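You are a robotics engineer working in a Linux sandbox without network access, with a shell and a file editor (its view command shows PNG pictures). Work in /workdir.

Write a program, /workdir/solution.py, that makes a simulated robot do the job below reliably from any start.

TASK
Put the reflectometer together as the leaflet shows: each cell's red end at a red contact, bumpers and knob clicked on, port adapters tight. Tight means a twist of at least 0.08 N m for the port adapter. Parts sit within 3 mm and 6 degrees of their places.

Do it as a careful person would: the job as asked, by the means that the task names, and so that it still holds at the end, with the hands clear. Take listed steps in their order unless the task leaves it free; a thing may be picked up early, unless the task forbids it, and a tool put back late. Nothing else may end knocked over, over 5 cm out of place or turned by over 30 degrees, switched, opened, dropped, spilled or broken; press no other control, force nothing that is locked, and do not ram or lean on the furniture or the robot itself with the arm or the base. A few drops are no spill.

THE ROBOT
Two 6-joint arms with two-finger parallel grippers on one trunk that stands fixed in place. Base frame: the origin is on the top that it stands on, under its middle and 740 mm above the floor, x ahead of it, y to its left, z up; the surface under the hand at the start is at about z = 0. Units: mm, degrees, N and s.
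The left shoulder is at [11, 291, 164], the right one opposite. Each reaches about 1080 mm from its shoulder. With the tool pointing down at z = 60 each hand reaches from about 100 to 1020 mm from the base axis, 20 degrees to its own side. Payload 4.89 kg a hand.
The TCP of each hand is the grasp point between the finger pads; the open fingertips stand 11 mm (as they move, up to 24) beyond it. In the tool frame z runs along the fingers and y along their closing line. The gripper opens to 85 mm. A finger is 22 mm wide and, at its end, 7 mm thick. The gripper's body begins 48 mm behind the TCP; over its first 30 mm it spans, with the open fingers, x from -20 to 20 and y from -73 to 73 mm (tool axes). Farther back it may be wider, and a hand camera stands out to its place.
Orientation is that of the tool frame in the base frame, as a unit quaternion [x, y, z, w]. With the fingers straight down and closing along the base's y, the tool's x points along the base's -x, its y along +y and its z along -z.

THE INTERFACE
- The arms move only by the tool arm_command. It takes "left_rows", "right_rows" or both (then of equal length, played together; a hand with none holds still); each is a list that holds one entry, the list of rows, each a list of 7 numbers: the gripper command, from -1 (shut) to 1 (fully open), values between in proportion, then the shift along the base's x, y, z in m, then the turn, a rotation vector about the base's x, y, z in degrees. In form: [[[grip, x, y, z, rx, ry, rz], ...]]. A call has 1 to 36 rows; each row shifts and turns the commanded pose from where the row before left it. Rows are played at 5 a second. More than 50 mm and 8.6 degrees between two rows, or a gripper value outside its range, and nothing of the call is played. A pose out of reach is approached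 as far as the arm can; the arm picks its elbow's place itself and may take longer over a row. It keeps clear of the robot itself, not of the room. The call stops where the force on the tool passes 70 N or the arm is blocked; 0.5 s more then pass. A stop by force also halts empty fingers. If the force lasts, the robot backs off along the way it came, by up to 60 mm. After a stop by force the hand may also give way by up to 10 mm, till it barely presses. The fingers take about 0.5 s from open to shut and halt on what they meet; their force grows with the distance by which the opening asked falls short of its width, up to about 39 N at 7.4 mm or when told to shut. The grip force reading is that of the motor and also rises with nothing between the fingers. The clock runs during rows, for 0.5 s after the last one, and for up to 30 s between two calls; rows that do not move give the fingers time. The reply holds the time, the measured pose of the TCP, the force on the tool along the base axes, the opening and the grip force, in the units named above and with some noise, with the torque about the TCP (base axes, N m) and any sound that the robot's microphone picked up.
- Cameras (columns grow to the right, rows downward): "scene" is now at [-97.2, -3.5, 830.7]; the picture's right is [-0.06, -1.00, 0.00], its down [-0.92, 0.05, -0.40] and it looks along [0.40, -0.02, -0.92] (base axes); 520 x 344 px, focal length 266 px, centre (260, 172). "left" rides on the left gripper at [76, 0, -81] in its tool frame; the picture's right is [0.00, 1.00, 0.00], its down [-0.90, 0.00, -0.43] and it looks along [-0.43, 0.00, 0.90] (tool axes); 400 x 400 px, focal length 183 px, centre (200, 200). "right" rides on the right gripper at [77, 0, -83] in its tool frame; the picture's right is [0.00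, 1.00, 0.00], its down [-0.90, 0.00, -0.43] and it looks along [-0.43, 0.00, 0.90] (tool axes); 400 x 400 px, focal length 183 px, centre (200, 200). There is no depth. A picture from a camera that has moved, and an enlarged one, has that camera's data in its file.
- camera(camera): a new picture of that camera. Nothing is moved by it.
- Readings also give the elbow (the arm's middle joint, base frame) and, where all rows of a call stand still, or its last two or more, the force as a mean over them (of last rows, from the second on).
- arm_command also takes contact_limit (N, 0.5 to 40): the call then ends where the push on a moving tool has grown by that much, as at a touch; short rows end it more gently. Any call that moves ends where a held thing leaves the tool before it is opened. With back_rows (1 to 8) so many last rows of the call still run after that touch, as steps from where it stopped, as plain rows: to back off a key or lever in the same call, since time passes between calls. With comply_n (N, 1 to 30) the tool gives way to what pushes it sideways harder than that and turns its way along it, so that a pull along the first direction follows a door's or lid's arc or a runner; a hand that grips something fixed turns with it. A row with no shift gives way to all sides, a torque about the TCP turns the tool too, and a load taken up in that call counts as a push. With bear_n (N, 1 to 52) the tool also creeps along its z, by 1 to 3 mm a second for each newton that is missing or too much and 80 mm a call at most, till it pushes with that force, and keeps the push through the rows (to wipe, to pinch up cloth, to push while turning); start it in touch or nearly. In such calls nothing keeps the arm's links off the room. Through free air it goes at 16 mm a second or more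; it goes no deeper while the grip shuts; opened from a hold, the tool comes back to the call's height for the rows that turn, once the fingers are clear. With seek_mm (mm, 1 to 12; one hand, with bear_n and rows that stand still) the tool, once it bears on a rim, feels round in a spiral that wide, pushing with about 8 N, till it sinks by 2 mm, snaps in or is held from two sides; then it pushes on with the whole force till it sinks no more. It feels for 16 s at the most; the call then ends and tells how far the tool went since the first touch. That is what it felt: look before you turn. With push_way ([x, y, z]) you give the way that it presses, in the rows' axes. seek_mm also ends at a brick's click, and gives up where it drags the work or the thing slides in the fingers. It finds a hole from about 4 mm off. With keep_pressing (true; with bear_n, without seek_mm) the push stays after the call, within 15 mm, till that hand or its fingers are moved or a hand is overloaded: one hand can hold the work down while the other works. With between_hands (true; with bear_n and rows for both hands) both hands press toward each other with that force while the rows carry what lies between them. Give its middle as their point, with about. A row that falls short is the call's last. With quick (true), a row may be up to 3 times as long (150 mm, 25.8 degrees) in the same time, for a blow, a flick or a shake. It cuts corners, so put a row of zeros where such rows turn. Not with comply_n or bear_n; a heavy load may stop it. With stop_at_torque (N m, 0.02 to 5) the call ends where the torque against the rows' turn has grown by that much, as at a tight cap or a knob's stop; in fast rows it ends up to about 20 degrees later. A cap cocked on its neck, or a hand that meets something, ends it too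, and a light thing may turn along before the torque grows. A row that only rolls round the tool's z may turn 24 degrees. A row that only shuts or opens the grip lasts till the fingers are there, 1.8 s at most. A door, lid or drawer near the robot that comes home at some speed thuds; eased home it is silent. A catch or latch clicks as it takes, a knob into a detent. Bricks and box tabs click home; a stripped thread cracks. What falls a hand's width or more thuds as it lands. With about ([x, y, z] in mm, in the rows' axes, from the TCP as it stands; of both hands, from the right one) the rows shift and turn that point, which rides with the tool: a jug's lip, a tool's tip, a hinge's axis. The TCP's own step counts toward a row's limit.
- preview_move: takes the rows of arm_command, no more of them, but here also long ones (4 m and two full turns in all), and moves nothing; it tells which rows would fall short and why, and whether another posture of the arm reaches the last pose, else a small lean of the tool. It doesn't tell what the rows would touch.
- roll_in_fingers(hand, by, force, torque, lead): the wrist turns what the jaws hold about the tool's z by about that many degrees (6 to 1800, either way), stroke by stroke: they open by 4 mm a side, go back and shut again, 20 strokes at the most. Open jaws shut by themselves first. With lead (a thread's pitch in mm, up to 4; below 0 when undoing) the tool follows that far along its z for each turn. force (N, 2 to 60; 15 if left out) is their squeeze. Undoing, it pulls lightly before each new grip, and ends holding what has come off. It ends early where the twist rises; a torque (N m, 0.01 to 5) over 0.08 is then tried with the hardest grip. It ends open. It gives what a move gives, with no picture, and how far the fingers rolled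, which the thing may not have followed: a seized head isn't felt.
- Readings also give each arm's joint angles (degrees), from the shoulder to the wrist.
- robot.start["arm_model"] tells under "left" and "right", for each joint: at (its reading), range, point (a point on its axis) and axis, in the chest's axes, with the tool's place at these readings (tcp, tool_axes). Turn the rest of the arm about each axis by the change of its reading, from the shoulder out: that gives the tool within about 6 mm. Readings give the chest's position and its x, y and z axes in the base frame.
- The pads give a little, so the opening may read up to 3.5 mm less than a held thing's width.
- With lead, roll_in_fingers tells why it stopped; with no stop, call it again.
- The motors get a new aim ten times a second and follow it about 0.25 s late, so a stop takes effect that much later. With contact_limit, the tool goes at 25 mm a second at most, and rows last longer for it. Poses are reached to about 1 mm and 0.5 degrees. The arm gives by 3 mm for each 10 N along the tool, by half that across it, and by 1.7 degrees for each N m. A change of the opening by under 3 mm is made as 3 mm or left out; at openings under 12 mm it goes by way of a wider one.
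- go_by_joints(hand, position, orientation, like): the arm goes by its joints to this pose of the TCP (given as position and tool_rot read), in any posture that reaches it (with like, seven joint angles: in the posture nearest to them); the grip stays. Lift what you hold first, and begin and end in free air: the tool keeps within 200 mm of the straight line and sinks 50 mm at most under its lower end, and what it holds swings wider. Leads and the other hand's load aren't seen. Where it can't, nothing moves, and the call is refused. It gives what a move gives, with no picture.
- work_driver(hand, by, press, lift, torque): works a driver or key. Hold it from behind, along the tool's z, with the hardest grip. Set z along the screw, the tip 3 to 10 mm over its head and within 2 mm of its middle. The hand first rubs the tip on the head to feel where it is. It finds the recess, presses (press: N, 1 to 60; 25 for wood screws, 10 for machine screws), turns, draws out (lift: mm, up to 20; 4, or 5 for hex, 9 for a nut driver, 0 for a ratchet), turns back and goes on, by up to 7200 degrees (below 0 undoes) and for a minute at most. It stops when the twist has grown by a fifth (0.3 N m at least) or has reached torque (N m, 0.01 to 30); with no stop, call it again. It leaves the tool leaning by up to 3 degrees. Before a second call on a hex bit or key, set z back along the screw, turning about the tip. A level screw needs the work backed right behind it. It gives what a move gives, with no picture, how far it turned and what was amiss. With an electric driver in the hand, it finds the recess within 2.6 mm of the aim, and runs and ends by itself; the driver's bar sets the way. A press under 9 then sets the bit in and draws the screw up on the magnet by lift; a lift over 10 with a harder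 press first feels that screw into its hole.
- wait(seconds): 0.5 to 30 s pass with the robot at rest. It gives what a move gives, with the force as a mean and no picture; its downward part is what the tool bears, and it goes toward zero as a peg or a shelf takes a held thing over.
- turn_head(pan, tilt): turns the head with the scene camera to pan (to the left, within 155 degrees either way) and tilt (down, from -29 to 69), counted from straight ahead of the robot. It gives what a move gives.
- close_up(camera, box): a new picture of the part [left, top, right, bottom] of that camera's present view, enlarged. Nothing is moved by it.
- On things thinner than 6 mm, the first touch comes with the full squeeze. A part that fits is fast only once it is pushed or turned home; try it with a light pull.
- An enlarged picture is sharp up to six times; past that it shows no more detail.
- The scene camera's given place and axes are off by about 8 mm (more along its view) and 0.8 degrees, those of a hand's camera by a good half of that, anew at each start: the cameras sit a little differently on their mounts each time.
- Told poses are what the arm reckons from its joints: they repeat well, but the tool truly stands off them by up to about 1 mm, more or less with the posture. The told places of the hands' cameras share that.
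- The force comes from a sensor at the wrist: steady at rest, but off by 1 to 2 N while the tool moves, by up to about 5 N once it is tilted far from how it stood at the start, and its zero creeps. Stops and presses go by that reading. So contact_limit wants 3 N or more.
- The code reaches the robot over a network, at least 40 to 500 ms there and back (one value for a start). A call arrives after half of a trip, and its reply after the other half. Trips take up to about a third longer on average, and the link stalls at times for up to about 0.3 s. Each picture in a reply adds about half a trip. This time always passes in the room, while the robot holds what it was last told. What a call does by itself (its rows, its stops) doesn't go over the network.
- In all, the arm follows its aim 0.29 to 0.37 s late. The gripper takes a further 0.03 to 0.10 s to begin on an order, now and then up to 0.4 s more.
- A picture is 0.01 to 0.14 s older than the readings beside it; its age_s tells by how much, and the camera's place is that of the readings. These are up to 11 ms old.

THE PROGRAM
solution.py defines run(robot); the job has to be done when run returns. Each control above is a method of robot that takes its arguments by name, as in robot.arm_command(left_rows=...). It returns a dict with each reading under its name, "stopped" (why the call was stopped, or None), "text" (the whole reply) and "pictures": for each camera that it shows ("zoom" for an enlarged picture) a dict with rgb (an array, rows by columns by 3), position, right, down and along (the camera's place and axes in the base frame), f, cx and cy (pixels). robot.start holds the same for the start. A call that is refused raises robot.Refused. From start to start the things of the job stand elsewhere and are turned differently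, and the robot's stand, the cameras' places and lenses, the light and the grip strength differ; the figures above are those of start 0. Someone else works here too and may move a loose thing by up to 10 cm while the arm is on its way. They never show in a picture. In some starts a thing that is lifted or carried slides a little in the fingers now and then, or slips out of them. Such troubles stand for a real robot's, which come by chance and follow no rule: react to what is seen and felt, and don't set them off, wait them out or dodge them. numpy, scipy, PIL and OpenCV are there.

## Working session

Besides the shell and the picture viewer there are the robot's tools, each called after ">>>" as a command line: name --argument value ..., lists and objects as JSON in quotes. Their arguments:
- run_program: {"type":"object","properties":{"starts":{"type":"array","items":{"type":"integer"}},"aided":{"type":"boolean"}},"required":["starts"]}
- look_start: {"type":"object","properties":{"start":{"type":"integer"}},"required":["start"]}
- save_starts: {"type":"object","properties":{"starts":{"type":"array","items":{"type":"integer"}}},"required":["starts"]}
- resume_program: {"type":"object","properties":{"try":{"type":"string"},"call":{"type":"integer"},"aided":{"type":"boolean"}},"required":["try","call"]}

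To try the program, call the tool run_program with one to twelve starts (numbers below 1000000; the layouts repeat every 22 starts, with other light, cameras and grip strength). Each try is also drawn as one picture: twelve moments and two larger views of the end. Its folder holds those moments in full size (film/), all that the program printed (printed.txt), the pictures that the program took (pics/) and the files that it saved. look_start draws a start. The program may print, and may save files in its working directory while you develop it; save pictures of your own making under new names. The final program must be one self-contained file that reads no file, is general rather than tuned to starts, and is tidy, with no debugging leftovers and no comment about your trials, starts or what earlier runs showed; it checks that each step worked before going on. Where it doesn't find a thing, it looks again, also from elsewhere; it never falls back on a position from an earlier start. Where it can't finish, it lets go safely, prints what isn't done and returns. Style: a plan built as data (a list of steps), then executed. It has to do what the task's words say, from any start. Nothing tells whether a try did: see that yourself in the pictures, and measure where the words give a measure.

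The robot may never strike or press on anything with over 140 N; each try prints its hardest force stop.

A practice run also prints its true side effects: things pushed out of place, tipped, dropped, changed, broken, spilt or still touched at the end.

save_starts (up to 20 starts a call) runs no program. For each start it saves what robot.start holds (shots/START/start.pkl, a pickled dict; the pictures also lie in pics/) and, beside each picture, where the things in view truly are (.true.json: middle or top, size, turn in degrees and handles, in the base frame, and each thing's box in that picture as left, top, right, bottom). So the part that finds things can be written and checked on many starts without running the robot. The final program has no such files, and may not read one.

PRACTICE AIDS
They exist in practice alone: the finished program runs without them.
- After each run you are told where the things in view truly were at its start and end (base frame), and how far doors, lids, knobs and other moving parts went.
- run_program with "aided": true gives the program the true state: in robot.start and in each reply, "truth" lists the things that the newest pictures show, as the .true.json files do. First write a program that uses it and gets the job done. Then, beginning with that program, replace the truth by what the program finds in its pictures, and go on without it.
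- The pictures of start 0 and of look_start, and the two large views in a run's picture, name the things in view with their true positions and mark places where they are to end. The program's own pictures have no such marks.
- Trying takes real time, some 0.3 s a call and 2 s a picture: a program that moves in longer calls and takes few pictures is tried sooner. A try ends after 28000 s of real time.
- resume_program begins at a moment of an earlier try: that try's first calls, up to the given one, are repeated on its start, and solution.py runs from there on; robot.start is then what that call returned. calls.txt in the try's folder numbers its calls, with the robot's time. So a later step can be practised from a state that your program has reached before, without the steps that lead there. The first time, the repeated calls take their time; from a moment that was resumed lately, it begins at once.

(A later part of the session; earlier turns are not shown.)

```bash
cd /workdir && cat src/40_survey.py src/50_arm.py
```

```text
# --------------------------------------------------------------------------- finding things

WORK_AREA = np.array([[-70, -680], [730, 680]])
HUES = {"red": (-18, 9, 0.5), "orange": (9, 31, 0.5), "yellow": (31, 68, 0.28), "green": (90, 165, 0.25),
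        "teal": (172, 208, 0.38), "blue": (212, 250, 0.5)}


@dataclass(eq=False)
class Thing:
    kind: Kind
    pose: np.ndarray
    seen_close: bool = False

    @property
    def body(self):
        return self.kind.solids, self.pose

    @property
    def cloud(self):
        return carry(self.pose, self.kind.cloud)


def white_balance(view):
    """The gains that give the bench its nominal colour in a view that shows much of it."""
    grid = np.stack(np.meshgrid(*np.linspace([0, 0], view.size - 1, 70).T), -1).reshape(-1, 2)
    ground = view.on_plane(grid, 0)
    colours = sample(view.rgb, grid[None, (abs(ground[:, 0] - 280) < 220) & (abs(ground[:, 1]) < 450)])[0] + 1
    colours = colours[np.ptp(colours, axis=1) < 0.35 * colours.max(1)]
    low, high = np.percentile(colours[:, 1], [55, 80])
    return np.array(PAINT["table"]) / np.median(colours[(colours[:, 1] >= low) & (colours[:, 1] <= high)], axis=0)


class Chart:
    """A view redrawn as from straight above, a pixel to the mm, and the coloured patches in it."""

    def __init__(self, view, area, z=12.0):
        self.view, self.corner, self.z, self.known = view, np.array(area[0], int), z, {}
        x, y = np.meshgrid(*(np.arange(int(a), int(b)) for a, b in zip(*area)))
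        pixels = view.project(np.stack([x, y, np.full(x.shape, z)], -1))
        self.valid = view.inside(pixels)
        self.rgb = cv2.GaussianBlur(sample(view.rgb, pixels), (0, 0), 0.7)
        self.hue, self.saturation, self.value = cv2.split(cv2.cvtColor(self.rgb, cv2.COLOR_RGB2HSV))

    def masks(self, tint):
        if tint in HUES:
            low, high, least = HUES[tint]
            return [((self.hue - low) % 360 < high - low) & (self.saturation > least) & (self.value > 45)]
        grey = self.saturation < 0.3
        if tint == "warm":
            return [grey & (cv2.blur(self.rgb[..., 0] - self.rgb[..., 2], (5, 5)) > -0.025 * self.value)]
        if tint == "bright":
            return [grey & (self.value > level) for level in (165, 195)]
        ground = cv2.medianBlur(np.clip(self.value / 1.5, 0, 255).astype(np.uint8), 61) * 1.5 + 1
        ratio = self.value / ground
        return [grey & (ratio > 1.3), (ratio > 1.15) | (ratio < 0.7), grey & ((ratio > 1.08) | (ratio < 0.8))]

    def patches(self, tint):
        """The middle, yaw, length and width of each patch of a tint, with and without its thin parts."""
        if tint not in self.known:
            self.known[tint] = []
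            for mask, trim in itertools.product(self.masks(tint), (1, 5)):
                mask = cv2.morphologyEx((mask & self.valid).astype(np.uint8), cv2.MORPH_CLOSE, np.ones((3, 3)))
                mask = cv2.morphologyEx(mask, cv2.MORPH_OPEN, np.ones((trim, trim)))
                for contour in cv2.findContours(mask, cv2.RETR_LIST, cv2.CHAIN_APPROX_SIMPLE)[0]:
                    middle, sides, yaw = cv2.minAreaRect(contour)
                    if min(sides) >= 5 and cv2.contourArea(contour, True) <= 0:
                        self.known[tint].append((np.array([*(self.corner + middle), self.z]),
                                                 yaw + 90 * (sides[1] > sides[0]), max(sides), min(sides)))
        return self.known[tint]

    def guesses(self, kind):
        """Rough poses of what might be things of a kind, each with how far off (mm, degrees) it may be."""
        guesses = []
        for middle, yaw, long, wide in itertools.chain(*map(self.patches, kind.tint.split())):
            if (0.6 * kind.size[0] < long < 1.15 * kind.size[0] + 22 and 0.4 * kind.size[1] < wide < kind.size[1] + 26
                    and all(norm(middle[:2] - pose[:2, 3]) > 5 for pose, _, _ in guesses)):
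                swing = kind.period and (90 if long < 1.35 * wide else min(600 / kind.radius, 25))
                guesses += [(at(*middle[:2], 0, yaw + turn), 10 + kind.radius / 8, swing)
                            for turn in (0, 180)[:1 + (kind.period == 360)]]
        return guesses


def confirm(view, kind, pose, others, loose_height=False):
    """Fits a resting thing to a view from a pose close by; gives its pose and how well it is borne out."""
    tilt = 6 if kind is BOARD else 3 * (kind is CELL and loose_height)
    freedom = kind.freedom((20, 20, 10 * loose_height), (tilt, tilt, 20))
    if kind.radius > 80:
        pose = fit([view.shrunk(2)], kind.solids, pose, others, freedom, 6).pose
    result = fit([view], kind.solids, pose, others, freedom)
    seen = min(1.0, 2.5 * result.edges / max(len(Outline(view.unbounded(), kind.solids, result.pose, ()).points), 1))
    return result.pose, seen * result.support * min(1.0, likeness(view, kind.solids, result.pose, others) / 0.7)


def find_leaflet(chart):
    """The leaflet on its easel, told from the bench by its warmer hue."""
    view, best = chart.view.shrunk(4).unshaded(), (None, 0.3)
    for middle, _, long, wide in chart.patches("warm"):
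        if long > 330 and wide > 60:
            pose, _ = sweep(view, LEAFLET.solids, at(middle[0] - wide / 2, middle[1]), (), 100, 12)
            best = max(best, sweep(view, LEAFLET.solids, pose, (), 15, 3), key=lambda each: each[1])
    return best[0]


def find_shell(chart, kind):
    """The back shell with what has been fitted to it, from two of its posts that lie diagonally apart."""
    posts = []
    for middle, _, long, _ in chart.patches("orange"):
        if 12 < long < 60 and all(norm(middle - other) > 8 for other in posts):
            posts.append(middle)
    view, slant, found = chart.view, math.degrees(math.atan2(*POSTS[0][::-1])), []
    for a, b in itertools.combinations((view.on_plane(view.project(post), 22) for post in posts), 2):
        if abs(norm(b - a) / norm(POSTS[0]) - 2) < 0.15:
            for turn in (slant, -slant, 180 + slant, 180 - slant):
                pose = at(*(a + b)[:2] / 2, 0, math.degrees(math.atan2(*(b - a)[1::-1])) + turn)
                found.append(sweep(view.shrunk(2), kind.solids, pose, (), 12, 3))
    found = [confirm(view, kind, sweep(view, kind.solids, pose, (), 6, 2, 25)[0], (), True)
             for pose, _ in sorted(found, key=lambda each: -each[1])[:4]]
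    return max([(None, 0.5), *found], key=lambda each: each[1])[0]


def find_loose(chart, kind, things):
    """The things of a kind that a chart shows besides the known things, the likeliest first."""
    view, others, trials = chart.view, [thing.body for thing in things], []
    for pose, reach, swing in chart.guesses(kind):
        ray = unit(pose[:3, 3] + UP * chart.z - view.eye)
        owner = cast(others + view.robot, view.eye, ray[None])[2][0]
        under = things[owner].kind if 0 <= owner < len(things) else None
        if owner < 0 or under in (TRAY, STAND) and kind.tint in HUES or kind.radius > 60 and under in LOOSE:
            floor = 14 if kind is BOARD else 5 * (under in (TRAY, STAND))
            trials.append(sweep(view, kind.solids, shifted(pose, ray * floor / ray[2]), others, reach, swing))
    trials = [confirm(view, kind, pose, others, kind.radius > 80)
              for pose, share in sorted(trials, key=lambda each: -each[1])[:2 * kind.count + 4] if share > 0.15]
    found = []
    for pose, merit in sorted(trials, key=lambda each: -each[1]):
        note("  candidate", kind.name, pose[:3, 3], yaw_of(pose), merit)  #DEV
        if merit > 0.5 and all(norm((thing.pose - pose)[:2, 3]) > 0.8 * kind.size[1] for thing in found):
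            found.append(Thing(kind, pose))
    return found

# --------------------------------------------------------------------------- the arms

UPPER_ARM, FOREARM, SIDESTEP, WRIST_LINK, TOOL_LENGTH = 425, 392, 134, 100, 242
DOWN = frame(np.diag([-1.0, 1.0, -1.0]))
HEAD_POST = np.array([[0, 0, 0, 55], *([5 - z / 9, 0, z, 27] for z in range(40, 600, 25))], float)


class Setback(Exception):
    """Something did not go as planned, and the step has to be taken up again."""


def tip_reach(opening):
    """How far the fingertips stand beyond the TCP."""
    return math.sqrt(57 ** 2 - (opening / 2 - 6) ** 2) - 33


def hand_boxes(opening):
    """The hand in its tool frame: pads, fingers, knuckles and links on both sides, then body, camera and wrist."""
    half, tip = opening / 2, tip_reach(opening)
    side = np.array([[(-11, half, tip - 37), (11, half + 7.3, tip)],
                     [(-8, half + 7, tip - 37), (8, half + 13.3, tip - 7)],
                     [(-19, half + 1, tip - 62), (19, half + 28, tip - 36)],
                     [(-19, 0, -90), (19, max(61, half + 31), -48)]])
    middle = [[(-38, -43, -142), (38, 43, -70)], [(38, -24, -125), (98, 24, -84)], [(-45, -45, -300), (45, 45, -140)]]
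    return np.concatenate([side, np.sort(side * [1, -1, 1], axis=1), middle])


def hand_solids(opening):
    return [box(*(low + high)[:2] / 2, *(high - low)[:2] + 1, low[2], high[2] + 0.8, "finger")
            for low, high in hand_boxes(opening + 1)[:8]]


def between(start, end, share):
    return frame(spin(share * spin_of(end @ inv(start))) @ start[:3, :3], start[:3, 3] + share * (end - start)[:3, 3])


class Arm:
    """One arm with its gripper and camera, what it was last told and what it holds."""

    def __init__(self, rig, name):
        self.rig, self.name, self.side = rig, name, 1 if name == "right" else -1
        self.shoulder = np.add(rig.state["arm_model"][name]["point"][0], rig.state["chest position"])
        self.aim, self.grip = self.pose, 1.0
        self.mount, self.gain, self.calibrated = np.eye(4), None, False
        self.held, self.hold = None, None
        picture = rig.state["pictures"].get(name) or rig.call("camera", camera=name)["pictures"][name]
        self.lens = View(picture, self.mount)
        self.camera = inv(self.pose) @ self.lens.told
        self.rest = self.pose_at([-160 * self.side, 430, 300, 0, 0, 0])

    @property
    def pose(self):
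        return frame(Rotation.from_quat(self.reading("tool_rot")).as_matrix(), self.reading("position"))

    def reading(self, what):
        return self.rig.state[f"{self.name}_{what}"]

    def posture(self, tool):
        """A tool pose as the arm's heading, its reach, the height, the wrist's roll and the tool's slant."""
        x, y, _ = tool[:3, 3] - TOOL_LENGTH * tool[:3, 2] - self.shoulder
        reach = math.sqrt(max(x * x + y * y - SIDESTEP ** 2, 0))
        heading = wrap(math.degrees(math.atan2(y, x) - self.side * math.atan2(SIDESTEP, reach)))
        axes = at(yaw=-heading)[:3, :3] @ tool[:3, :3]
        link = unit(np.array([-axes[2, 2], 0, axes[0, 2]]))
        roll = math.degrees(math.atan2(-link @ axes[:, 1], -link @ axes[:, 0]))
        return np.array([heading, reach, tool[2, 3], roll, *axes[:2, 2]])

    def pose_at(self, posture):
        heading, reach, height, roll, x, y = posture
        along = np.array([x, y, -math.sqrt(1 - x * x - y * y)])
        back = unit(np.array([along[2], 0, -along[0]]))
        tool = frame(np.column_stack([back, np.cross(along, back), along]),
                     (reach + TOOL_LENGTH * x, self.side * SIDESTEP + TOOL_LENGTH * y, height))
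        return at(*self.shoulder[:2], 0, heading) @ tool @ at(yaw=-roll)

    def limbs(self, tool):
        """Balls (x, y, z, radius) that fill the arm from its foot to its wrist, or None if out of reach."""
        heading, reach, _, roll, x, _ = self.posture(tool)
        link, level = unit(np.array([-tool[2, 2], x])), self.shoulder[2]
        out, up = np.array([reach, tool[2, 3] - TOOL_LENGTH * tool[2, 2] - level]) - WRIST_LINK * link
        span = math.hypot(out, up)
        if not 157 < span < 805 or reach < 60 or abs(roll) > 171:
            return None
        angle = math.atan2(up, out) + math.acos((span ** 2 + UPPER_ARM ** 2 - FOREARM ** 2) / (2 * span * UPPER_ARM))
        ahead, above = UPPER_ARM * math.cos(angle), level + UPPER_ARM * math.sin(angle)
        joints = np.array([[0, 0, 0, 76], [0, 0, 70, 60], [0, 0, level, 60], [0, 138, level, 62],
                           [ahead, 138, above, 58], [ahead, 7, above, 55], [out, 7, level + up, 42]], float)
        balls = np.vstack([np.linspace(a, b, int(norm(b - a) / 35) + 2) for a, b in zip(joints, joints[1:])])
        return np.c_[carry(at(*self.shoulder[:2], 0, heading), balls[:, :3] * [1, self.side, 1]), balls[:, 3]]

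    def swing(self, start, end):
        """The way between two poses that turns the arm about its foot, as a function of the share gone."""
        a, b = self.posture(start), self.posture(end)
        return lambda share: self.pose_at(a + share * (b - a))

    def rows(self, poses, start):
        return [[self.grip, *((b - a)[:3, 3] / 1000).tolist(), *spin_of(b @ inv(a)).tolist()]
                for a, b in zip([start, *poses], poses)]

    def play(self, poses, **options):
        """Leads the tool through poses, one to a row; tells whether it got to the last."""
        for first in range(0, len(poses), 36):
            rows = self.rows(poses[first:first + 36], self.aim)
            stopped = self.rig.call("arm_command", **{self.name + "_rows": [rows]}, **options)["stopped"]
            self.aim = poses[first + len(rows) - 1]
            if stopped or norm((self.aim - self.pose)[:3, 3]) > 25:
                self.aim = self.pose
                return False
        return True

    def path(self, start, end, pace):
        """Poses, one to a row, that gather speed and slow down again between two poses."""
        near = norm((end - start)[:3, 3]) < 100 and norm(spin_of(end @ inv(start))) < 10
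        way = functools.partial(between, start, end) if near else self.swing(start, end)
        rows = np.array(self.rows([way(i / 12) for i in range(1, 13)], start))
        length = 12.6 * max(1000 * norm(rows[:, 1:4], axis=1).max(), 5.5 * norm(rows[:, 4:], axis=1).max())
        for count in itertools.count(1):
            speed = np.minimum(12 * np.minimum(np.arange(count), np.arange(count)[::-1]) + 5, pace)
            if speed.sum() >= length:
                return [way(share) for share in np.cumsum(speed) / speed.sum()]

    def go(self, *goals, pace=45.0):
        """Moves through free air by way of the goals."""
        for _ in range(3):
            poses = [pose for ends in zip([self.aim, *goals], goals) for pose in self.path(*ends, pace)]
            if not self.play(poses + poses[-1:]):
                break
            miss = inv(self.aim) @ self.pose
            if norm(miss[:3, 3]) < 2.5 and norm(spin_of(miss)) < 1.5:
                self.aim = between(self.aim, self.pose, 0.2)
                return
            self.aim, goals = self.pose, goals[-1:]
        raise Setback(f"the {self.name} arm did not get where it was sent")

    def creep(self, goal, pace, limit):
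        """Moves straight toward a pose until the push on the tool grows by limit; tells whether it got there."""
        count = max(1, math.ceil(norm((goal - self.aim)[:3, 3]) / pace))
        return self.play([between(self.aim, goal, (i + 1) / count) for i in range(count)], contact_limit=limit)

    def yielding(self, tool, **arguments):
        """Makes a call in which the arm goes its own way, and reckons where that has left its aim."""
        reply = self.rig.call(tool, **arguments)
        self.aim = shifted(self.pose, -0.35 * UP * max(0, self.reading("wrist_force")[2]))
        return reply

    def bear(self, force, rows=3, **options):
        """Presses straight down."""
        return self.yielding("arm_command", **{self.name + "_rows": [self.rows([self.aim] * rows, self.aim)]},
                             bear_n=force, push_way=[0, 0, -1], **options)

    def can_go(self, *goals):
        """Asks the robot whether it could pass through the goals without meeting itself."""
        poses = []
        for start, end in zip([self.aim, *goals], goals):
            change = abs(self.posture(end) - self.posture(start))
            count = 1 + int(max(change[0] / 22, change[3] / 70))
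            poses += [self.swing(start, end)((i + 1) / count) for i in range(count)]
        try:
            return "fall short" not in self.rig.robot.preview_move(
                **{self.name + "_rows": [self.rows(poses[:36], self.aim)]})["text"]
        except self.rig.robot.Refused:
            return True

    def jaws(self, opening):
        self.grip = float(np.clip(opening / 42.5 - 1, -1, 1))
        self.play([self.aim])
        return self.reading("opening")

    def look(self, points=None, margin=0.0):
        """A picture from the hand's camera, enlarged to the points and a margin (mm) round them."""
        if points is None:
            picture = self.rig.call("camera", camera=self.name)["pictures"][self.name]
        else:
            lens = self.lens
            lens.told = self.pose @ self.camera
            lens.set_mount(self.mount)
            pixels, spare = lens.project(points), margin * lens.scale(points)[:, None]
            low, high = np.maximum((pixels - spare).min(0), 0), np.minimum((pixels + spare).max(0), lens.size)
            side = int(np.clip(max(high - low), lens.size[0] / 6 + 1, lens.size[0] * 0.8))
            left, top = (int(v) for v in np.clip((low + high - side) / 2, 0, lens.size - side))
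            picture = self.rig.call("close_up", camera=self.name,
                                    box=[left, top, left + side, top + side])["pictures"]["zoom"]
        if self.gain is None:
            self.gain = white_balance(View(picture, self.mount))
        view = View(picture, self.mount, self.gain)
        view.robot = [(hand_solids(self.reading("opening")), self.pose)]
        record(self, picture, view)  #DEV
        return view


class Rig:
    """The robot with its latest readings, its two arms and the camera on its head."""

    def __init__(self, robot):
        self.robot, self.state = robot, dict(robot.start)
        self.arms = [Arm(self, "right"), Arm(self, "left")]
        self.mount = np.eye(4)

    def call(self, tool, **arguments):
        try:
            reply = getattr(self.robot, tool)(**arguments)
        except self.robot.Refused as refusal:
            raise Setback(f"{tool} was refused: {refusal}") from refusal
        self.state.update(reply)
        return reply

    def other(self, arm):
        return self.arms[arm is self.arms[0]]

    def overview(self, zoom=4):
        """The bench as the head sees it, pieced together from enlarged pictures."""
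        whole = self.call("camera", camera="scene")["pictures"]["scene"]
        plain, rgb = View(whole, self.mount), cv2.resize(np.float32(whole["rgb"]), None, fx=zoom, fy=zoom)
        tile = plain.size // zoom
        far, near = plain.project([[640, 0, 0], [-40, 0, 0]])[:, 1]
        for top in np.linspace(far, near - tile[1], math.ceil((near - far) / tile[1] - 0.15)):
            middle = plain.on_plane([plain.centre[0], top + tile[1] / 2], 0)[0]
            first, last = plain.project([[middle, 620, 0], [middle, -620, 0]])[:, 0]
            count = math.ceil((last - first) / tile[0])
            for left in np.linspace(first, last - tile[0], count):
                x, y = (int(v) for v in np.clip([left, top], 0, plain.size - tile))
                part = self.call("close_up", camera="scene",
                                 box=[x, y, x + int(tile[0]), y + int(tile[1])])["pictures"]["zoom"]
                exposure = plain.rgb[y:y + tile[1], x:x + tile[0]].mean() / np.mean(part["rgb"])
                k = zoom * whole["f"] / part["f"]
                warp = [[k, 0, zoom * whole["cx"] - 0.5 - k * (part["cx"] - 0.5)],
                        [0, k, zoom * whole["cy"] - 0.5 - k * (part["cy"] - 0.5)]]
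                cv2.warpAffine(np.float32(part["rgb"] * exposure), np.array(warp), rgb.shape[1::-1], rgb,
                               borderMode=cv2.BORDER_TRANSPARENT)
        picture = dict(whole, rgb=rgb, **{key: zoom * whole[key] for key in ("f", "cx", "cy")})
        record(None, picture, None)  #DEV
        return View(picture, self.mount, white_balance(plain))
```

```bash
cd /workdir && cat src/60_job.py; cat build.py dev/harness.py dev/off.py dev/ed.py lg
```

```text
# --------------------------------------------------------------------------- the job

# A way to take a thing: by which arm and grip, the tool's pose in the thing's frame, its lean and its cost.
Pick = namedtuple("Pick", "arm grip grasp lean direct cost")


def grasp_pose(kind, grip, turn, lean, direct):
    """The tool's pose in a part's frame. A leaning tool leans away from its camera, the pads upright."""
    sine = math.sin(math.radians(lean))
    offset = 6 * min(1.0, abs(sine) / 0.4) * np.sign(sine)
    floor = grip.z if direct or kind.radius > 80 else 1.8
    tips = at(grip.x, grip.y, floor + (11 - abs(offset)) * abs(sine), grip.yaw + turn)
    return tips @ frame(spin([0, lean, 0])) @ DOWN @ at(offset, 0, -tip_reach(grip.width))


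def alike(kind):
    """The turns that leave a kind of part looking the same."""
    return [at(yaw=yaw) for yaw in range(0, 360, kind.period or 15)]


class Job:
    def __init__(self, robot):
        self.rig = Rig(robot)
        self.leaflet, self.work, self.loose = None, None, []
        self.fitted = [Thing(BACK, np.eye(4))]
        self.failed_picks = []

    # ---- what is where

    @property
    def things(self):
        return [thing for thing in (self.leaflet, self.work, *self.loose) if thing]

    def bodies(self, but=None):
        return [thing.body for thing in self.things if thing is not but]

    def obstacles(self, but=None):
        return np.vstack([np.empty((0, 3))] + [thing.cloud for thing in self.things if thing is not but])

    @property
    def ceiling(self):
        """A height that clears everything on the bench but the leaflet."""
        return max(thing.cloud[:, 2].max() for thing in (self.work, *self.loose)) + 14

    def base_of(self, step):
        return next(part for part in self.fitted if part.kind is step.base)

    def seat_of(self, step):
        return self.work.pose @ self.base_of(step).pose @ step.seat

    def missing(self, kind):
        return kind.count - sum(thing.kind is kind for thing in self.fitted + self.loose)

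    def list_loose(self, chart, kinds):
        for kind in kinds:
            if self.missing(kind) > 0:
                self.loose += find_loose(chart, kind, self.things)[:self.missing(kind)]

    def survey(self):
        """Finds everything anew with the head's camera, the arms out of its way."""
        for arm in self.rig.arms:
            self.park(arm)
        self.rig.call("turn_head", pan=0, tilt=64)
        view = self.rig.overview()
        chart, kind = Chart(view, WORK_AREA), self.work.kind if self.work else BACK
        leaflet, shell = find_leaflet(chart), find_shell(chart, kind)
        note("survey", leaflet, shell)  #DEV
        if leaflet is None or shell is None:
            raise Setback("the leaflet and the back shell were not both found")
        self.leaflet, self.work = Thing(LEAFLET, leaflet), Thing(kind, at(*shell[:2, 3], 0, yaw_of(shell)))
        if not all(arm.calibrated for arm in self.rig.arms):
            for arm in reversed(self.rig.arms):
                self.calibrate(arm)
            self.rig.mount = inv(view.told) @ self.work.pose @ inv(shell) @ view.pose
            view.set_mount(self.rig.mount)
            chart = Chart(view, WORK_AREA)
            self.leaflet.pose = next(pose for pose in (find_leaflet(chart), leaflet) if pose is not None)
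        self.loose = []
        self.list_loose(chart, LOOSE)
        note("missing", [(k.name, self.missing(k)) for k in LOOSE if self.missing(k)])  #DEV

    def calibrate(self, arm):
        """Finds how a hand's camera sits on its mount, by looking at the back shell from three sides."""
        self.park(self.rig.other(arm))
        work, views, poses = self.work, [], []
        arm.mount = np.eye(4)
        heading = arm.posture(shifted(DOWN, work.pose[:3, 3]))[0]
        for roll, height in ((-105, 130), (0, 180), (105, 130)):
            tool = at(*work.pose[:2, 3], height, heading + roll * arm.side) @ at(x=30) @ DOWN
            tool = max((shifted(tool, [x, 0, 0]) for x in (0, 25, 50, 75)), key=lambda t: min(self.room(arm, t), 35))
            self.travel(arm, tool)
            views.append(arm.look(work.cloud, 20))
            pose, _ = sweep(views[-1], work.kind.solids, poses[-1] if poses else work.pose, (), 40, 3, 18)
            pose, merit = confirm(views[-1], work.kind, pose, (), True)
            note("calibration view", pose, merit)  #DEV
            if merit < 0.4:
                raise Setback(f"the {arm.name} camera did not find the back shell")
            poses.append(pose)
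        system = np.vstack([np.c_[-view.pose[:3, :3], np.eye(3)[:, :2]] for view in views])
        *shift, x, y = np.linalg.lstsq(system, np.concatenate([pose[:3, 3] for pose in poses]), rcond=None)[0]
        for view in views:
            view.set_mount(at(*shift))
        pose = at(x, y, 0, yaw_of(poses[1]))
        for reach in (3.0, 1.5):
            pose, support, _, mount = fit(views, work.kind.solids, pose, reach=reach, mount_freedom=(5, 5, 5, 1, 1, 1))
        note("calibrated", arm.name, pose, support, mount[:3, 3], spin_of(mount))  #DEV
        if support < 0.6:
            raise Setback(f"the {arm.name} camera's views of the back shell disagree")
        work.pose, work.seen_close, arm.mount, arm.calibrated = pose, True, mount, True

    # ---- keeping clear

    def room(self, arm, tool):
        """How far the hand and its load are from the robot itself; far below 0 if the pose is out of reach."""
        limbs, other = arm.limbs(tool), self.rig.other(arm)
        if limbs is None:
            return -1000.0
        balls = np.vstack([HEAD_POST, other.limbs(other.rest)])
        apart = (norm(limbs[:, None, :3] - balls[:, :3], axis=2) - limbs[:, 3:] - balls[:, 3]).min()
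        if self.leaflet:
            apart = min(apart, gap(LEAFLET_FACE, self.leaflet.pose @ LEAFLET_SLOPE, limbs[:, :3], limbs[:, 3]) - 15)
        balls = np.vstack([balls, limbs[:-4]])
        load = gap(arm.held.bounds, tool @ arm.hold, balls[:, :3], balls[:, 3]) + 15 if arm.held else np.inf
        return min(apart, load, gap(hand_boxes(60), tool, balls[:, :3], balls[:, 3]))

    def strain(self, arm, tool, opening, points):
        """The cost of working at a pose: 0 with room all round, infinite where the hand does not fit."""
        room = self.room(arm, tool)
        clear = gap(hand_boxes(opening), tool, points) if room > 5 else -1
        return np.inf if clear < 0 else max(0, 32 - room) / 2 + max(0, 10 - clear) ** 2 / 8

    def route(self, arm, start, goal):
        """The poses to pass on the lowest way between two poses that keeps clear of things."""
        points = self.obstacles()
        points = points[points[:, 2] > 30]

        def clearance(tool):
            load = gap(arm.held.bounds, tool @ arm.hold, points) if arm.held else np.inf
            return min(self.room(arm, tool) - 10, load, gap(hand_boxes(60), tool, points), 12)

        enough, options = min(clearance(start), clearance(goal)) - 2, []
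        for lift, outward in itertools.product((0, 50, 120, 260), (0, 70)):
            ends = [arm.posture(pose) + [0, 0, lift, 0, 0, 0] for pose in (start, goal)]
            for posture in ends:
                posture[1] += np.clip(400 - posture[1], -outward, outward)
                posture[2] = min(posture[2], 340)
            vias = [arm.pose_at(posture) for posture in ends]
            way = arm.swing(*vias)
            options.append((min(clearance(way(share)) for share in np.linspace(0, 1, 24)), vias))
            if options[-1][0] >= enough:
                return [goal] if lift == outward == 0 else [*vias, goal]
        return [*max(options, key=lambda option: option[0])[1], goal]

    def travel(self, arm, goal, *first):
        """Takes the hand to a pose in free air, after the poses that lead it clear of where it is."""
        arm.go(*first, *self.route(arm, [arm.aim, *first][-1], goal))

    def park(self, arm):
        if norm((arm.aim - arm.rest)[:3, 3]) > 20:
            height = arm.aim[2, 3] if self.leaflet else 330
            self.travel(arm, arm.rest, shifted(arm.aim, UP * max(0, height - arm.aim[2, 3])))

    # ---- choosing how to take a part and how to bring it

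    def near(self, pose, kind, but=None):
        """The points of things that a hand working at a part in this pose could meet."""
        points = self.obstacles(but)
        return points[norm(points[:, :2] - pose[:2, 3], axis=1) < kind.radius + 50 + 1.6 * points[:, 2]]

    def hover(self, tool, thing_pose, kind):
        """The tool pose raised so that the part in it is above everything else."""
        return shifted(tool, UP * max(0, self.ceiling - carry(thing_pose, kind.cloud)[:, 2].min()))

    def deliveries(self, arm, kind, hold, width, places, roll=0.0):
        """The poses among places that an arm can bring a part to, with their costs, the best first."""
        points, options = self.near(places[0], kind), []
        for place in places:
            tool = place @ inv(hold)
            cost = self.strain(arm, tool, width + 4, points) + abs(arm.posture(tool)[3] - roll) / 120
            if cost < np.inf:
                cost += self.strain(arm, self.hover(tool, place, kind), width, points[:0])
            if cost < np.inf:
                options.append((cost, place))
        return sorted(options, key=lambda option: option[0])

    def picks(self, thing, step):
        """The ways to take a thing, the best first. Those that are not direct only serve to move it."""
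        kind, points, picks = thing.kind, self.near(thing.pose, thing.kind, thing), []
        seats = [self.seat_of(step) @ turn for turn in alike(kind)]
        leans = [(0, True), (0, False)] + [(lean, direct) for lean in (15, 25, 35, 45) for direct in (True, False)]
        for lean, direct in leans:
            toll = lean / 3 + 10 * bool(lean) + 14 * (not direct)
            if direct and lean and (not kind.period or lean > 35) or any(pick.cost < toll for pick in picks):
                continue
            for arm, grip in itertools.product(self.rig.arms, kind.grips):
                onward = None
                for turn in range(0, 360, 180 if kind.period else 15):
                    grasp = grasp_pose(kind, grip, turn, lean, direct)
                    tool = thing.pose @ grasp
                    cost = self.strain(arm, tool, grip.width + 8, points)
                    if cost == np.inf:
                        continue
                    cost += self.strain(arm, self.backed_off(tool), grip.width + 8, points)
                    if direct and (kind.period or onward is None):
                        onward = self.deliveries(arm, kind, inv(grasp), grip.width, seats)
                    cost += (onward[0][0] if onward else np.inf) if direct else 0
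                    cost += toll + grip.cost + abs(arm.posture(tool) - arm.posture(arm.aim)) @ [0.02, 0, 0, 0.005, 0, 0]
                    cost += 25 * sum(arm is by and norm((tool - tried)[:3, 3]) < 25
                                     and norm(spin_of(tool @ inv(tried))) < 9 + 20 * (not lean)
                                     for by, tried in self.failed_picks)
                    if cost < np.inf:
                        picks.append(Pick(arm, grip, grasp, lean, direct, cost))
        return sorted(picks, key=lambda pick: pick.cost)

    def backed_off(self, tool):
        """The tool drawn back along its fingers until they are above everything."""
        return tool @ at(z=min(0, (self.ceiling + 26 - tool[2, 3]) / tool[2, 2]))

    def lookout(self, pick, thing):
        """A pose near the pick from which the camera sees the thing as nearly from above as it can."""
        above, points = self.backed_off(thing.pose @ pick.grasp), self.obstacles()
        points = points[points[:, 2] > 40]
        lifted = shifted(above, UP * max(0, thing.kind.radius - 60))
        across = (thing.pose - lifted @ pick.arm.camera)[:3, 3] * [1, 1, 0]
        across += lifted[:3, 0] * [1, 1, 0] * max(0, thing.kind.radius - 40) * 0.8
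        for share in (0.9, 0.6, 0.3):
            tool = shifted(lifted, share * across)
            if self.room(pick.arm, tool) > 32 and gap(hand_boxes(70), tool, points) > 10:
                return tool
        return above

    def clearing(self, arm):
        """Free places on the bench to which an arm can move what it holds, the best first."""
        kind, points, held = arm.held, self.obstacles()[::3], arm.aim @ arm.hold
        points = points[points[:, 2] < 150]
        spots = []
        for x, y in itertools.product(range(130, 470, 20), range(-400, 401, 20)):
            reach = norm([x, y] - arm.shoulder[:2])
            if 290 < reach < 650:
                free = norm(points[:, :2] - [x, y], axis=1).min() - kind.size[1] / 2
                spots.append((max(0, 60 - free) + norm(held[:2, 3] - [x, y]) / 25, x, y))
        options = []
        for cost, x, y in sorted(spots)[:14]:
            close = points[norm(points[:, :2] - [x, y], axis=1) < 260]
            for turn in range(-180, 180, 20):
                place = at(x, y, 0, yaw_of(held) + turn)
                free = min(gap(kind.bounds, place, close), 35)
                if free > 8:
                    strain = self.strain(arm, place @ inv(arm.hold), arm.reading("opening") + 10, close)
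                    options.append((cost / 2 + strain + abs(turn) / 30 + (35 - free) / 2, place))
        return [place for cost, place in sorted(options, key=lambda option: option[0]) if cost < np.inf]

    # ---- taking a part

    def choose(self, kind):
        if not any(thing.kind is kind for thing in self.loose):
            self.survey()
        found = [thing for thing in self.loose if thing.kind is kind]
        if not found:
            raise Setback(f"no {kind.name} was found")
        return min(found, key=lambda thing: norm((thing.pose - self.work.pose)[:2, 3]) - 500 * thing.seen_close)

    def sight(self, arm, thing):
        """Measures a loose thing with the hand's camera; where it is gone, looks round for it."""
        kind, others = thing.kind, self.bodies(thing)
        view = arm.look(thing.cloud, 16)
        pose, _ = sweep(view, kind.solids, thing.pose, others, 14, kind.period and 5, 12 * (kind.radius > 80))
        pose, merit = confirm(view, kind, pose, others, kind.radius > 80 or kind is CELL)
        note("sighted", kind.name, pose, merit, "off", (pose - thing.pose)[:3, 3]); show(view, kind.solids, pose, others)  #DEV
        if merit < 0.35:
            self.loose.remove(thing)
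            around = carry(thing.pose, [(x, y, 0) for x, y in corners_of(130, 130)])
            self.list_loose(Chart(arm.look(around), thing.pose[:2, 3] + [[-220], [220]]), [kind])
            raise Setback(f"the {kind.name} is not where it was seen")
        for other in self.loose:
            if not other.seen_close and other is not thing and norm((other.pose - pose)[:2, 3]) < 140:
                other.pose = shifted(other.pose, (pose - thing.pose)[:3, 3] * [1, 1, 0] * (not thing.seen_close))
< truncated lines 278-403 >
...e
        return proud < 2

    def inspect(self, arm, step, thing):
        """Checks that a part that was let go sits in its place, and adds it to the assembly."""
        self.loose.append(thing)
        self.find_work(arm)
        self.loose.remove(thing)
        kind, view = thing.kind, arm.look(thing.cloud, 8)
        result = fit([view], kind.solids, thing.pose, self.bodies(), kind.freedom((3, 3, 3), (1, 1, 3)))
        off = inv(self.seat_of(step)) @ result.pose
        note("inspect", kind.name, off, result.support, result.edges); show(view, kind.solids, result.pose, self.bodies())  #DEV
        seat = self.base_of(step).pose @ step.seat
        if kind.radius > 80:
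            seat = seat @ at(*off[:2, 3], 0, yaw_of(off))
        self.fitted.append(Thing(kind, seat))
        self.work.kind = Kind("assembly", [solid.moved(part.pose) for part in self.fitted for solid in part.kind.solids],
                              "orange", 360)

    def perform(self, step):
        for _ in range(4):
            pick = self.take(self.choose(step.kind), step)
            if pick.direct:
                self.fit_in(pick.arm, step)
                self.inspect(pick.arm, step, self.let_go(pick.arm))
                return
            self.set_down(pick.arm)


def run(robot):
    robot = Spy(robot)  #DEV
    job = Job(robot)
    if not restore(job):  #DEV
        job.survey()
    for step in PLAN[len(job.fitted) - 1:]:
        checkpoint(job, step)  #DEV
        job.perform(step)
"""build.py final | dev [resume_state.pkl] [stop] [patchfile]"""
import sys,glob,re
mode=sys.argv[1]
parts=[open(f).read().rstrip('\n')+'\n' for f in sorted(glob.glob('src/*.py'))]
s=parts[0]+'\n'+'\n\n'.join(parts[1:])
if mode=='final':
    s=''.join(l for l in s.splitlines(True) if '#DEV' not in l)
else:
    a=dict(x.split('=') for x in sys.argv[2:])
    s+='\nRESUME=%r\nSTOP=%r\n'%(a.get('resume') and '/workdir/'+a['resume'],int(a.get('stop',0)))+open('dev/harness.py').read()
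    if 'patch' in a: s+=open(a['patch']).read()
open('solution.py','w').write(s)
compile(s,'solution.py','exec')
import pickle, time, os
_T0 = time.time()
_N = [0]
_PICS = [0]
def _fmt(a):
    if isinstance(a, np.ndarray) and a.shape == (4, 4):
        return "<%.2f %.2f %.2f y%.2f t%.2f>" % (*a[:3, 3], yaw_of(a), tilt_of(a))
    if isinstance(a, np.ndarray):
        return "[" + " ".join("%.2f" % v for v in a.ravel()) + "]"
    if isinstance(a, (float, np.floating)):
        return "%.2f" % a
    if isinstance(a, Grip):
        return "grip(%g,%g,y%g,w%g)" % (a.x, a.y, a.yaw, a.width)
    return str(a)
def note(*a):
    with open("log.txt", "a") as f:
        print(*[_fmt(x) for x in a], file=f)
class Spy:
    def __init__(s, r):
        s.r, s.start, s.Refused = r, r.start, r.Refused
    def __getattr__(s, name):
        def call(**k):
            _N[0] += 1
            try:
                r = getattr(s.r, name)(**k)
            except s.Refused as e:
                note("    #%d" % _N[0], name, "REFUSED", e)
                raise
            h = k.get("hand") or ("left" if "left_rows" in k else "right" if "right_rows" in k else None)
            o = {a: b for a, b in k.items() if not a.endswith("_rows") and a not in ("hand", "push_way")}
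            if name == "preview_move":
                note("    #%d" % _N[0], "preview", r["text"][:200])
            elif h:
                known = ("left", "right", "time", "chest", "head", "text", "pictures", "stopped", "truth")
                extra = {a: b for a, b in r.items() if not a.startswith(known)}
                note("    #%d" % _N[0], "t%.0f/%.0f" % (r["time"], time.time() - _T0), h[0], len(k.get(h + "_rows", [[]])[0]), o or "", r[h + "_position"], "F", r[h + "_wrist_force"], "Tz", r[h + "_wrist_torque"][2],
                     "o", r[h + "_opening"], r[h + "_finger_force"], r["stopped"] or "", extra or "")
            if "truth" in r and r.get("pictures"):
                s.truth = r["truth"]
            return r
        return call
def record(arm, picture, view):
    _PICS[0] += 1
    if view is not None:
        view.number = _N[0]
    os.makedirs("rec", exist_ok=True)
    d = dict(picture, rgb=cv2.imencode(".png", np.clip(picture["rgb"], 0, 255).astype(np.uint8))[1])
    if arm:
        d.update(mount=arm.mount, gain=arm.gain, tool=arm.pose, opening=arm.reading("opening"), held=arm.held and arm.held.name, hold=arm.hold, hand=arm.name)
    if _JOB:
        d["state"] = _state(_JOB[0])
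    pickle.dump(d, open("rec/%04d.pkl" % _N[0], "wb"))
def show(view, solids, pose, others=()):
    im = (255 * (np.clip(view.rgb, 0, 255) / 255) ** .8).astype(np.uint8)
    o = Outline(view, solids, pose, others)
    if len(o.points):
        px = view.project(carry(pose, o.points)); t, f = o.match(pose, .6)
        ok = f & (norm(t - px, axis=1) < 1.6 * np.maximum(.7, .25 * o.scale))
        for p, a in zip(px, ok):
            cv2.circle(im, tuple(np.round(p * 8).astype(int)), 6, (0, 255, 0) if a else (255, 0, 255), -1, cv2.LINE_AA, 3)
    os.makedirs("fit", exist_ok=True)
    name = "fit/%04d" % getattr(view, "number", _N[0])
    while os.path.exists(name + ".jpg"):
        name += "b"
    cv2.imwrite(name + ".jpg", im[..., ::-1])
    note("      shown", name)
_JOB = []
def _state(job):
    return dict(leaflet=job.leaflet and job.leaflet.pose, work=job.work and job.work.pose, loose=[(t.kind.name, t.pose, t.seen_close) for t in job.loose],
                fitted=[(t.kind.name, t.pose) for t in job.fitted], mount=job.rig.mount,
                arms=[(a.mount, a.gain, a.calibrated, a.aim, a.grip, a.held and a.held.name, a.hold) for a in job.rig.arms])
def checkpoint(job, step):
    note("=== step", len(job.fitted), step.kind.name, "call", _N[0])
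    pickle.dump(_state(job), open("state_%02d.pkl" % len(job.fitted), "wb"))
    if STOP and len(job.fitted) > STOP:
        raise KeyboardInterrupt("stop")
def load_state(job, s):
    kinds = {k.name: k for k in LOOSE + [BACK]}
    job.leaflet = Thing(LEAFLET, s["leaflet"])
    job.fitted = [Thing(kinds[n], p) for n, p in s["fitted"]]
    job.work = Thing(Kind("assembly", [so.moved(p.pose) for p in job.fitted for so in p.kind.solids], "orange", 360), s["work"], True)
    job.loose = [Thing(kinds[n], p, c) for n, p, c in s["loose"]]
    job.rig.mount = s["mount"]
    for a, v in zip(job.rig.arms, s["arms"]):
        a.mount, a.gain, a.calibrated, a.aim, a.grip = v[:5]
        a.held, a.hold = v[5] and kinds[v[5]], v[6]
def restore(job):
    _JOB.append(job)
    if not RESUME or job.rig.state["time"] < 5:
        return False
    load_state(job, pickle.load(open(RESUME, "rb")))
    return True
def snap(arm, name, box=None):
    if box: p = arm.rig.call("close_up", camera=arm.name, box=box)["pictures"]["zoom"]
    else: p = arm.rig.call("camera", camera=arm.name)["pictures"][arm.name]
    cv2.imwrite(name + ".png", np.asarray(p["rgb"])[..., ::-1])
    pickle.dump(dict(p, mount=arm.mount, gain=arm.gain, tool=arm.pose, opening=arm.reading("opening")), open(name + ".pkl", "wb"))
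def measure(arm, tag):
    v = arm.look(carry(arm.pose @ arm.hold, arm.held.cloud), 6)
    res = []
    for b in (-12, -8, -4, 0, 4, 8, 12):
        p = arm.pose @ at(z=20) @ frame(spin([0, b, 0])) @ at(z=-20) @ arm.hold
        r = fit([v.shrunk(2)], arm.held.solids, p, (), (3, 3, 3, 5, 5, 5), 5)
        res.append(fit([v], arm.held.solids, r.pose, (), (3, 3, 3, 5, 5, 5), 2))
    r = max(res, key=lambda r: r.support)
    note(tag, r.support, inv(arm.pose @ arm.hold) @ r.pose, spin_of(inv(arm.pose @ arm.hold) @ r.pose), arm.reading("wrist_torque"))
    show(v, arm.held.solids, r.pose)
"""offline helpers"""
import sys, pickle, glob, os
sys.path.insert(0,'/workdir')
import numpy as np, cv2
src=''.join(open(f).read()+'\n\n' for f in sorted(glob.glob('/workdir/src/*.py')))
exec(compile(src,'allsrc','exec'))
open('/workdir/tmp/allsrc.py','w').write(src)
RESUME=None; STOP=0
exec(open('/workdir/dev/harness.py').read())
def note(*a): print(*[_fmt(x) for x in a])
_show=show
def show(*a): pass
def load(f):
    d=pickle.load(open(f,'rb'))
    if d['rgb'].ndim<3: d['rgb']=cv2.imdecode(d['rgb'],1)
    if 'mount' in d:
        v=View(d,d['mount'],d['gain'] if d['gain'] is not None else 1.0); v.robot=[(hand_solids(d['opening']),d['tool'])]
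    else:
        v=View(d,np.eye(4)); v=View(d,np.eye(4),white_balance(v))
    return v,d
def overlay(view, solids, pose, others=(), k=2):
    im = (255 * (np.clip(view.rgb, 0, 255) / 255) ** .8).astype(np.uint8)
    im = cv2.resize(im,None,fx=k,fy=k,interpolation=cv2.INTER_CUBIC)
    o = Outline(view, solids, pose, others)
    if len(o.points):
        px = view.project(carry(pose, o.points)); t, f = o.match(pose, .6)
        ok = f & (norm(t - px, axis=1) < 1.6 * np.maximum(.7, .25 * o.scale))
        for p, a in zip((px+.5)*k-.5, ok):
            cv2.circle(im, tuple(np.round(p * 8).astype(int)), 8, (0, 255, 0) if a else (255, 0, 255), -1, cv2.LINE_AA, 3)
    return im
def save(ims,cols=3,out='/workdir/tmp/m.png'):
    h=max(i.shape[0] for i in ims); w=max(i.shape[1] for i in ims); cols=min(cols,len(ims))
    M=np.zeros((h*-(-len(ims)//cols),w*cols,3),np.uint8)
    for n,i in enumerate(ims): M[n//cols*h:n//cols*h+i.shape[0],n%cols*w:n%cols*w+i.shape[1]]=i
    cv2.imwrite(out,M[...,::-1])
def fitpar(make,par,views,pose,freedom,mf,its=4,fixed=(),pervw=True,search=1.5):
    par=dict(par);keys=[k for k in par if k not in fixed]
    for it in range(its):
        r=fit(views,make(par),pose,(),freedom,mount_freedom=mf);pose=r.pose
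        rows=[];ms=[];ws=[]
        alt=[make({**par,k:par[k]+1e-4}) for k in keys];sol=make(par)
        for v in views:
            o=Outline(v,sol,pose,())
            if not len(o.points): continue
            t,f=o.match(pose,search if it<its/2 else .7);m,J=edge_equations(o,pose,t)
            eye=carry(inv(pose),v.eye);D=[]
            for a in alt:
                P=np.vstack([s.edges(eye)[0] for s in a]);d=(P[o.index]-o.points)/1e-4
                d[norm(d,axis=1)>5]=0
                D.append(np.sum(d*J[:,:3],1))
            rows.append(np.c_[J,np.array(D).T]);ms.append(m);ws.append(f*o.strength*np.minimum(o.scale,4)**2)
        J=np.vstack(rows)*np.r_[freedom,mf,[1.5]*len(keys)];m=np.concatenate(ms);w0=np.concatenate(ws);x=np.zeros(J.shape[1])
        for lim in (1,.7,.5,.3,.3):
            w=w0/(1+((m-J@x)/lim)**2)**2
            H=J.T@(J*w[:,None])+np.eye(J.shape[1]);x=np.linalg.solve(H,J.T@(w*m))
        x=x*np.r_[freedom,mf,[1.5]*len(keys)];sd=np.sqrt(np.diag(np.linalg.inv(H)))[12:]*1.5
        for k,d in zip(keys,x[12:]): par[k]+=d
        pose=nudged(pose,x[:6]);mount=r.mount@frame(spin(x[9:12]),x[6:9])
        if any(mf):
            for v in views: v.set_mount(mount)
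    print('support',round(r.support,2),r.edges,'pose',pose[:3,3],round(yaw_of(pose),2),round(tilt_of(pose),2),'mount',mount[:3,3],spin_of(mount))
    print(', '.join(f'{k}={par[k]:.2f}'+('?' if s>.25 else '') for k,s in zip(keys,sd)))
    return par,pose,mount
np.set_printoptions(precision=2,suppress=True,linewidth=200)
import re
KINDS={k.name:k for k in LOOSE+[BACK]}
def state_bodies(s, skip=None):
    out=[([so.moved(p) for n,p in s['fitted'] for so in KINDS[n].solids], s['work'])]
    return out+[(KINDS[n].solids,p) for n,p,c in s['loose'] if skip is None or norm((p-skip)[:2,3])>12]
def gather(name, runs):
    """(view, pose, others, tag) for each logged look at a kind"""
    out=[]
    for r in runs:
        r=glob.glob('/workdir/runs/%s*'%r)[0]; L=open(r+'/log.txt').read().splitlines()
        for i,l in enumerate(L):
            if re.match('(sighted|in hand|inspect) .*'+name,l):
                n=re.search(r'fit/(\d+)',L[i+1]).group(1); v,d=load(r+'/rec/%s.pkl'%n); s=d['state']
                kn=re.match(r'(?:sighted|in hand|inspect) ([a-z ]*[a-z])',l).group(1)
                if l.startswith('in hand'): p=d['tool']@d['hold']
                else:
                    x,y,z,yaw=map(float,re.search(r'<(\S+) (\S+) (\S+) y(\S+)',l).groups()); p=at(x,y,0,yaw)
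                    if l.startswith('inspect'):
                        st=PLAN[len(s['fitted'])-1]; w=s['work']; p=at(*w[:2,3],0,yaw_of(w))@dict(s['fitted'])[st.base.name]@st.seat@at(0,0,0,yaw)
                out.append((v,p,state_bodies(s,p if l.startswith('sighted') else None),kn,l.split()[0]))
    return out
def fitdims(make,par,data,its=6,free=(3,3,.3,.1,.1,3),fixed=()):
    par=dict(par);keys=[k for k in par if k not in fixed];poses=[d[1] for d in data]
    for it in range(its):
        rows=[];ms=[];ws=[];sup=[]
        for j,(v,_,others,kn,tag) in enumerate(data):
            sol=make(par,kn); r=fit([v],sol,shifted(poses[j],UP*(data[j][1]-poses[j])[2,3]),others,free); poses[j]=pose=r.pose; sup.append(r.support)
            o=Outline(v,sol,pose,others)
            if not len(o.points): continue
            t,f=o.match(pose,1.3 if it<its/2 else .6);m,J=edge_equations(o,pose,t)
            eye=carry(inv(pose),v.eye);D=[]
            for k in keys:
                P=np.vstack([s.edges(eye)[0] for s in make({**par,k:par[k]+1e-4},kn)]);d=(P[o.index]-o.points)/1e-4
                d[norm(d,axis=1)>5]=0; D.append(np.sum(d*J[:,:3],1))
            A=np.zeros((len(m),6*len(data)));A[:,6*j:6*j+6]=J[:,:6]*free*[1,1,.3,1,1,1]
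            rows.append(np.c_[np.array(D).T*1.5,A]);ms.append(m);ws.append(f*o.strength*np.minimum(o.scale,4)**2)
        J=np.vstack(rows);m=np.concatenate(ms);w0=np.concatenate(ws);x=np.zeros(J.shape[1])
        for lim in (1,.7,.5,.3,.3):
            w=w0/(1+((m-J@x)/lim)**2)**2;H=J.T@(J*w[:,None])+np.eye(J.shape[1]);x=np.linalg.solve(H,J.T@(w*m))
        sd=np.sqrt(np.diag(np.linalg.inv(H)))*1.5
        for k,d in zip(keys,x*1.5): par[k]+=d
    print('support',np.array(sup),'dz',np.array([(p-d[1])[2,3] for p,d in zip(poses,data)]))
    print(', '.join(f'{k}={par[k]:.2f}'+('?' if s>.25 else '') for k,s in zip(keys,sd)))
    return par,[overlay(d[0],make(par,d[3]),p,d[2],1) for d,p in zip(data,poses)]
os.path.exists('/workdir/tmp/m.png') and os.remove('/workdir/tmp/m.png')
def sub(f,a,b):
    f=[g for g in __import__('glob').glob('/workdir/src/*.py') if f in g][0] if '/' not in f else f
    s=open(f).read(); assert s.count(a)==1,(f,a,s.count(a)); open(f,'w').write(s.replace(a,b))
def between_marks(f,a,b,new):
    f=[g for g in __import__('glob').glob('/workdir/src/*.py') if f in g][0] if '/' not in f else f
    s=open(f).read(); assert s.count(a)==1,(a,s.count(a)); i=s.index(a); j=s.index(b,i) if b else len(s); open(f,'w').write(s[:i]+new+s[j:])
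#!/bin/bash
# lg run [from-pattern] [n]
d=$(ls -d /workdir/runs/$1* | head -1)
grep -v 'candidate\|shown fit\|preview every' $d/log.txt | sed -e 's/ the force on the tool changed by as much as was asked.*got/ TOUCH/; s/; the commanded pose is now the measured one//; s/stopped in row/row/; s/(\(left\|right\) hand)://' -e "s/{'contact_limit': \([0-9.]*\)}/lim\1/; s/, / /g" | sed -n "/${2:-.}/,\$p" | cut -c1-${W:-200} | head -${3:-200}
```

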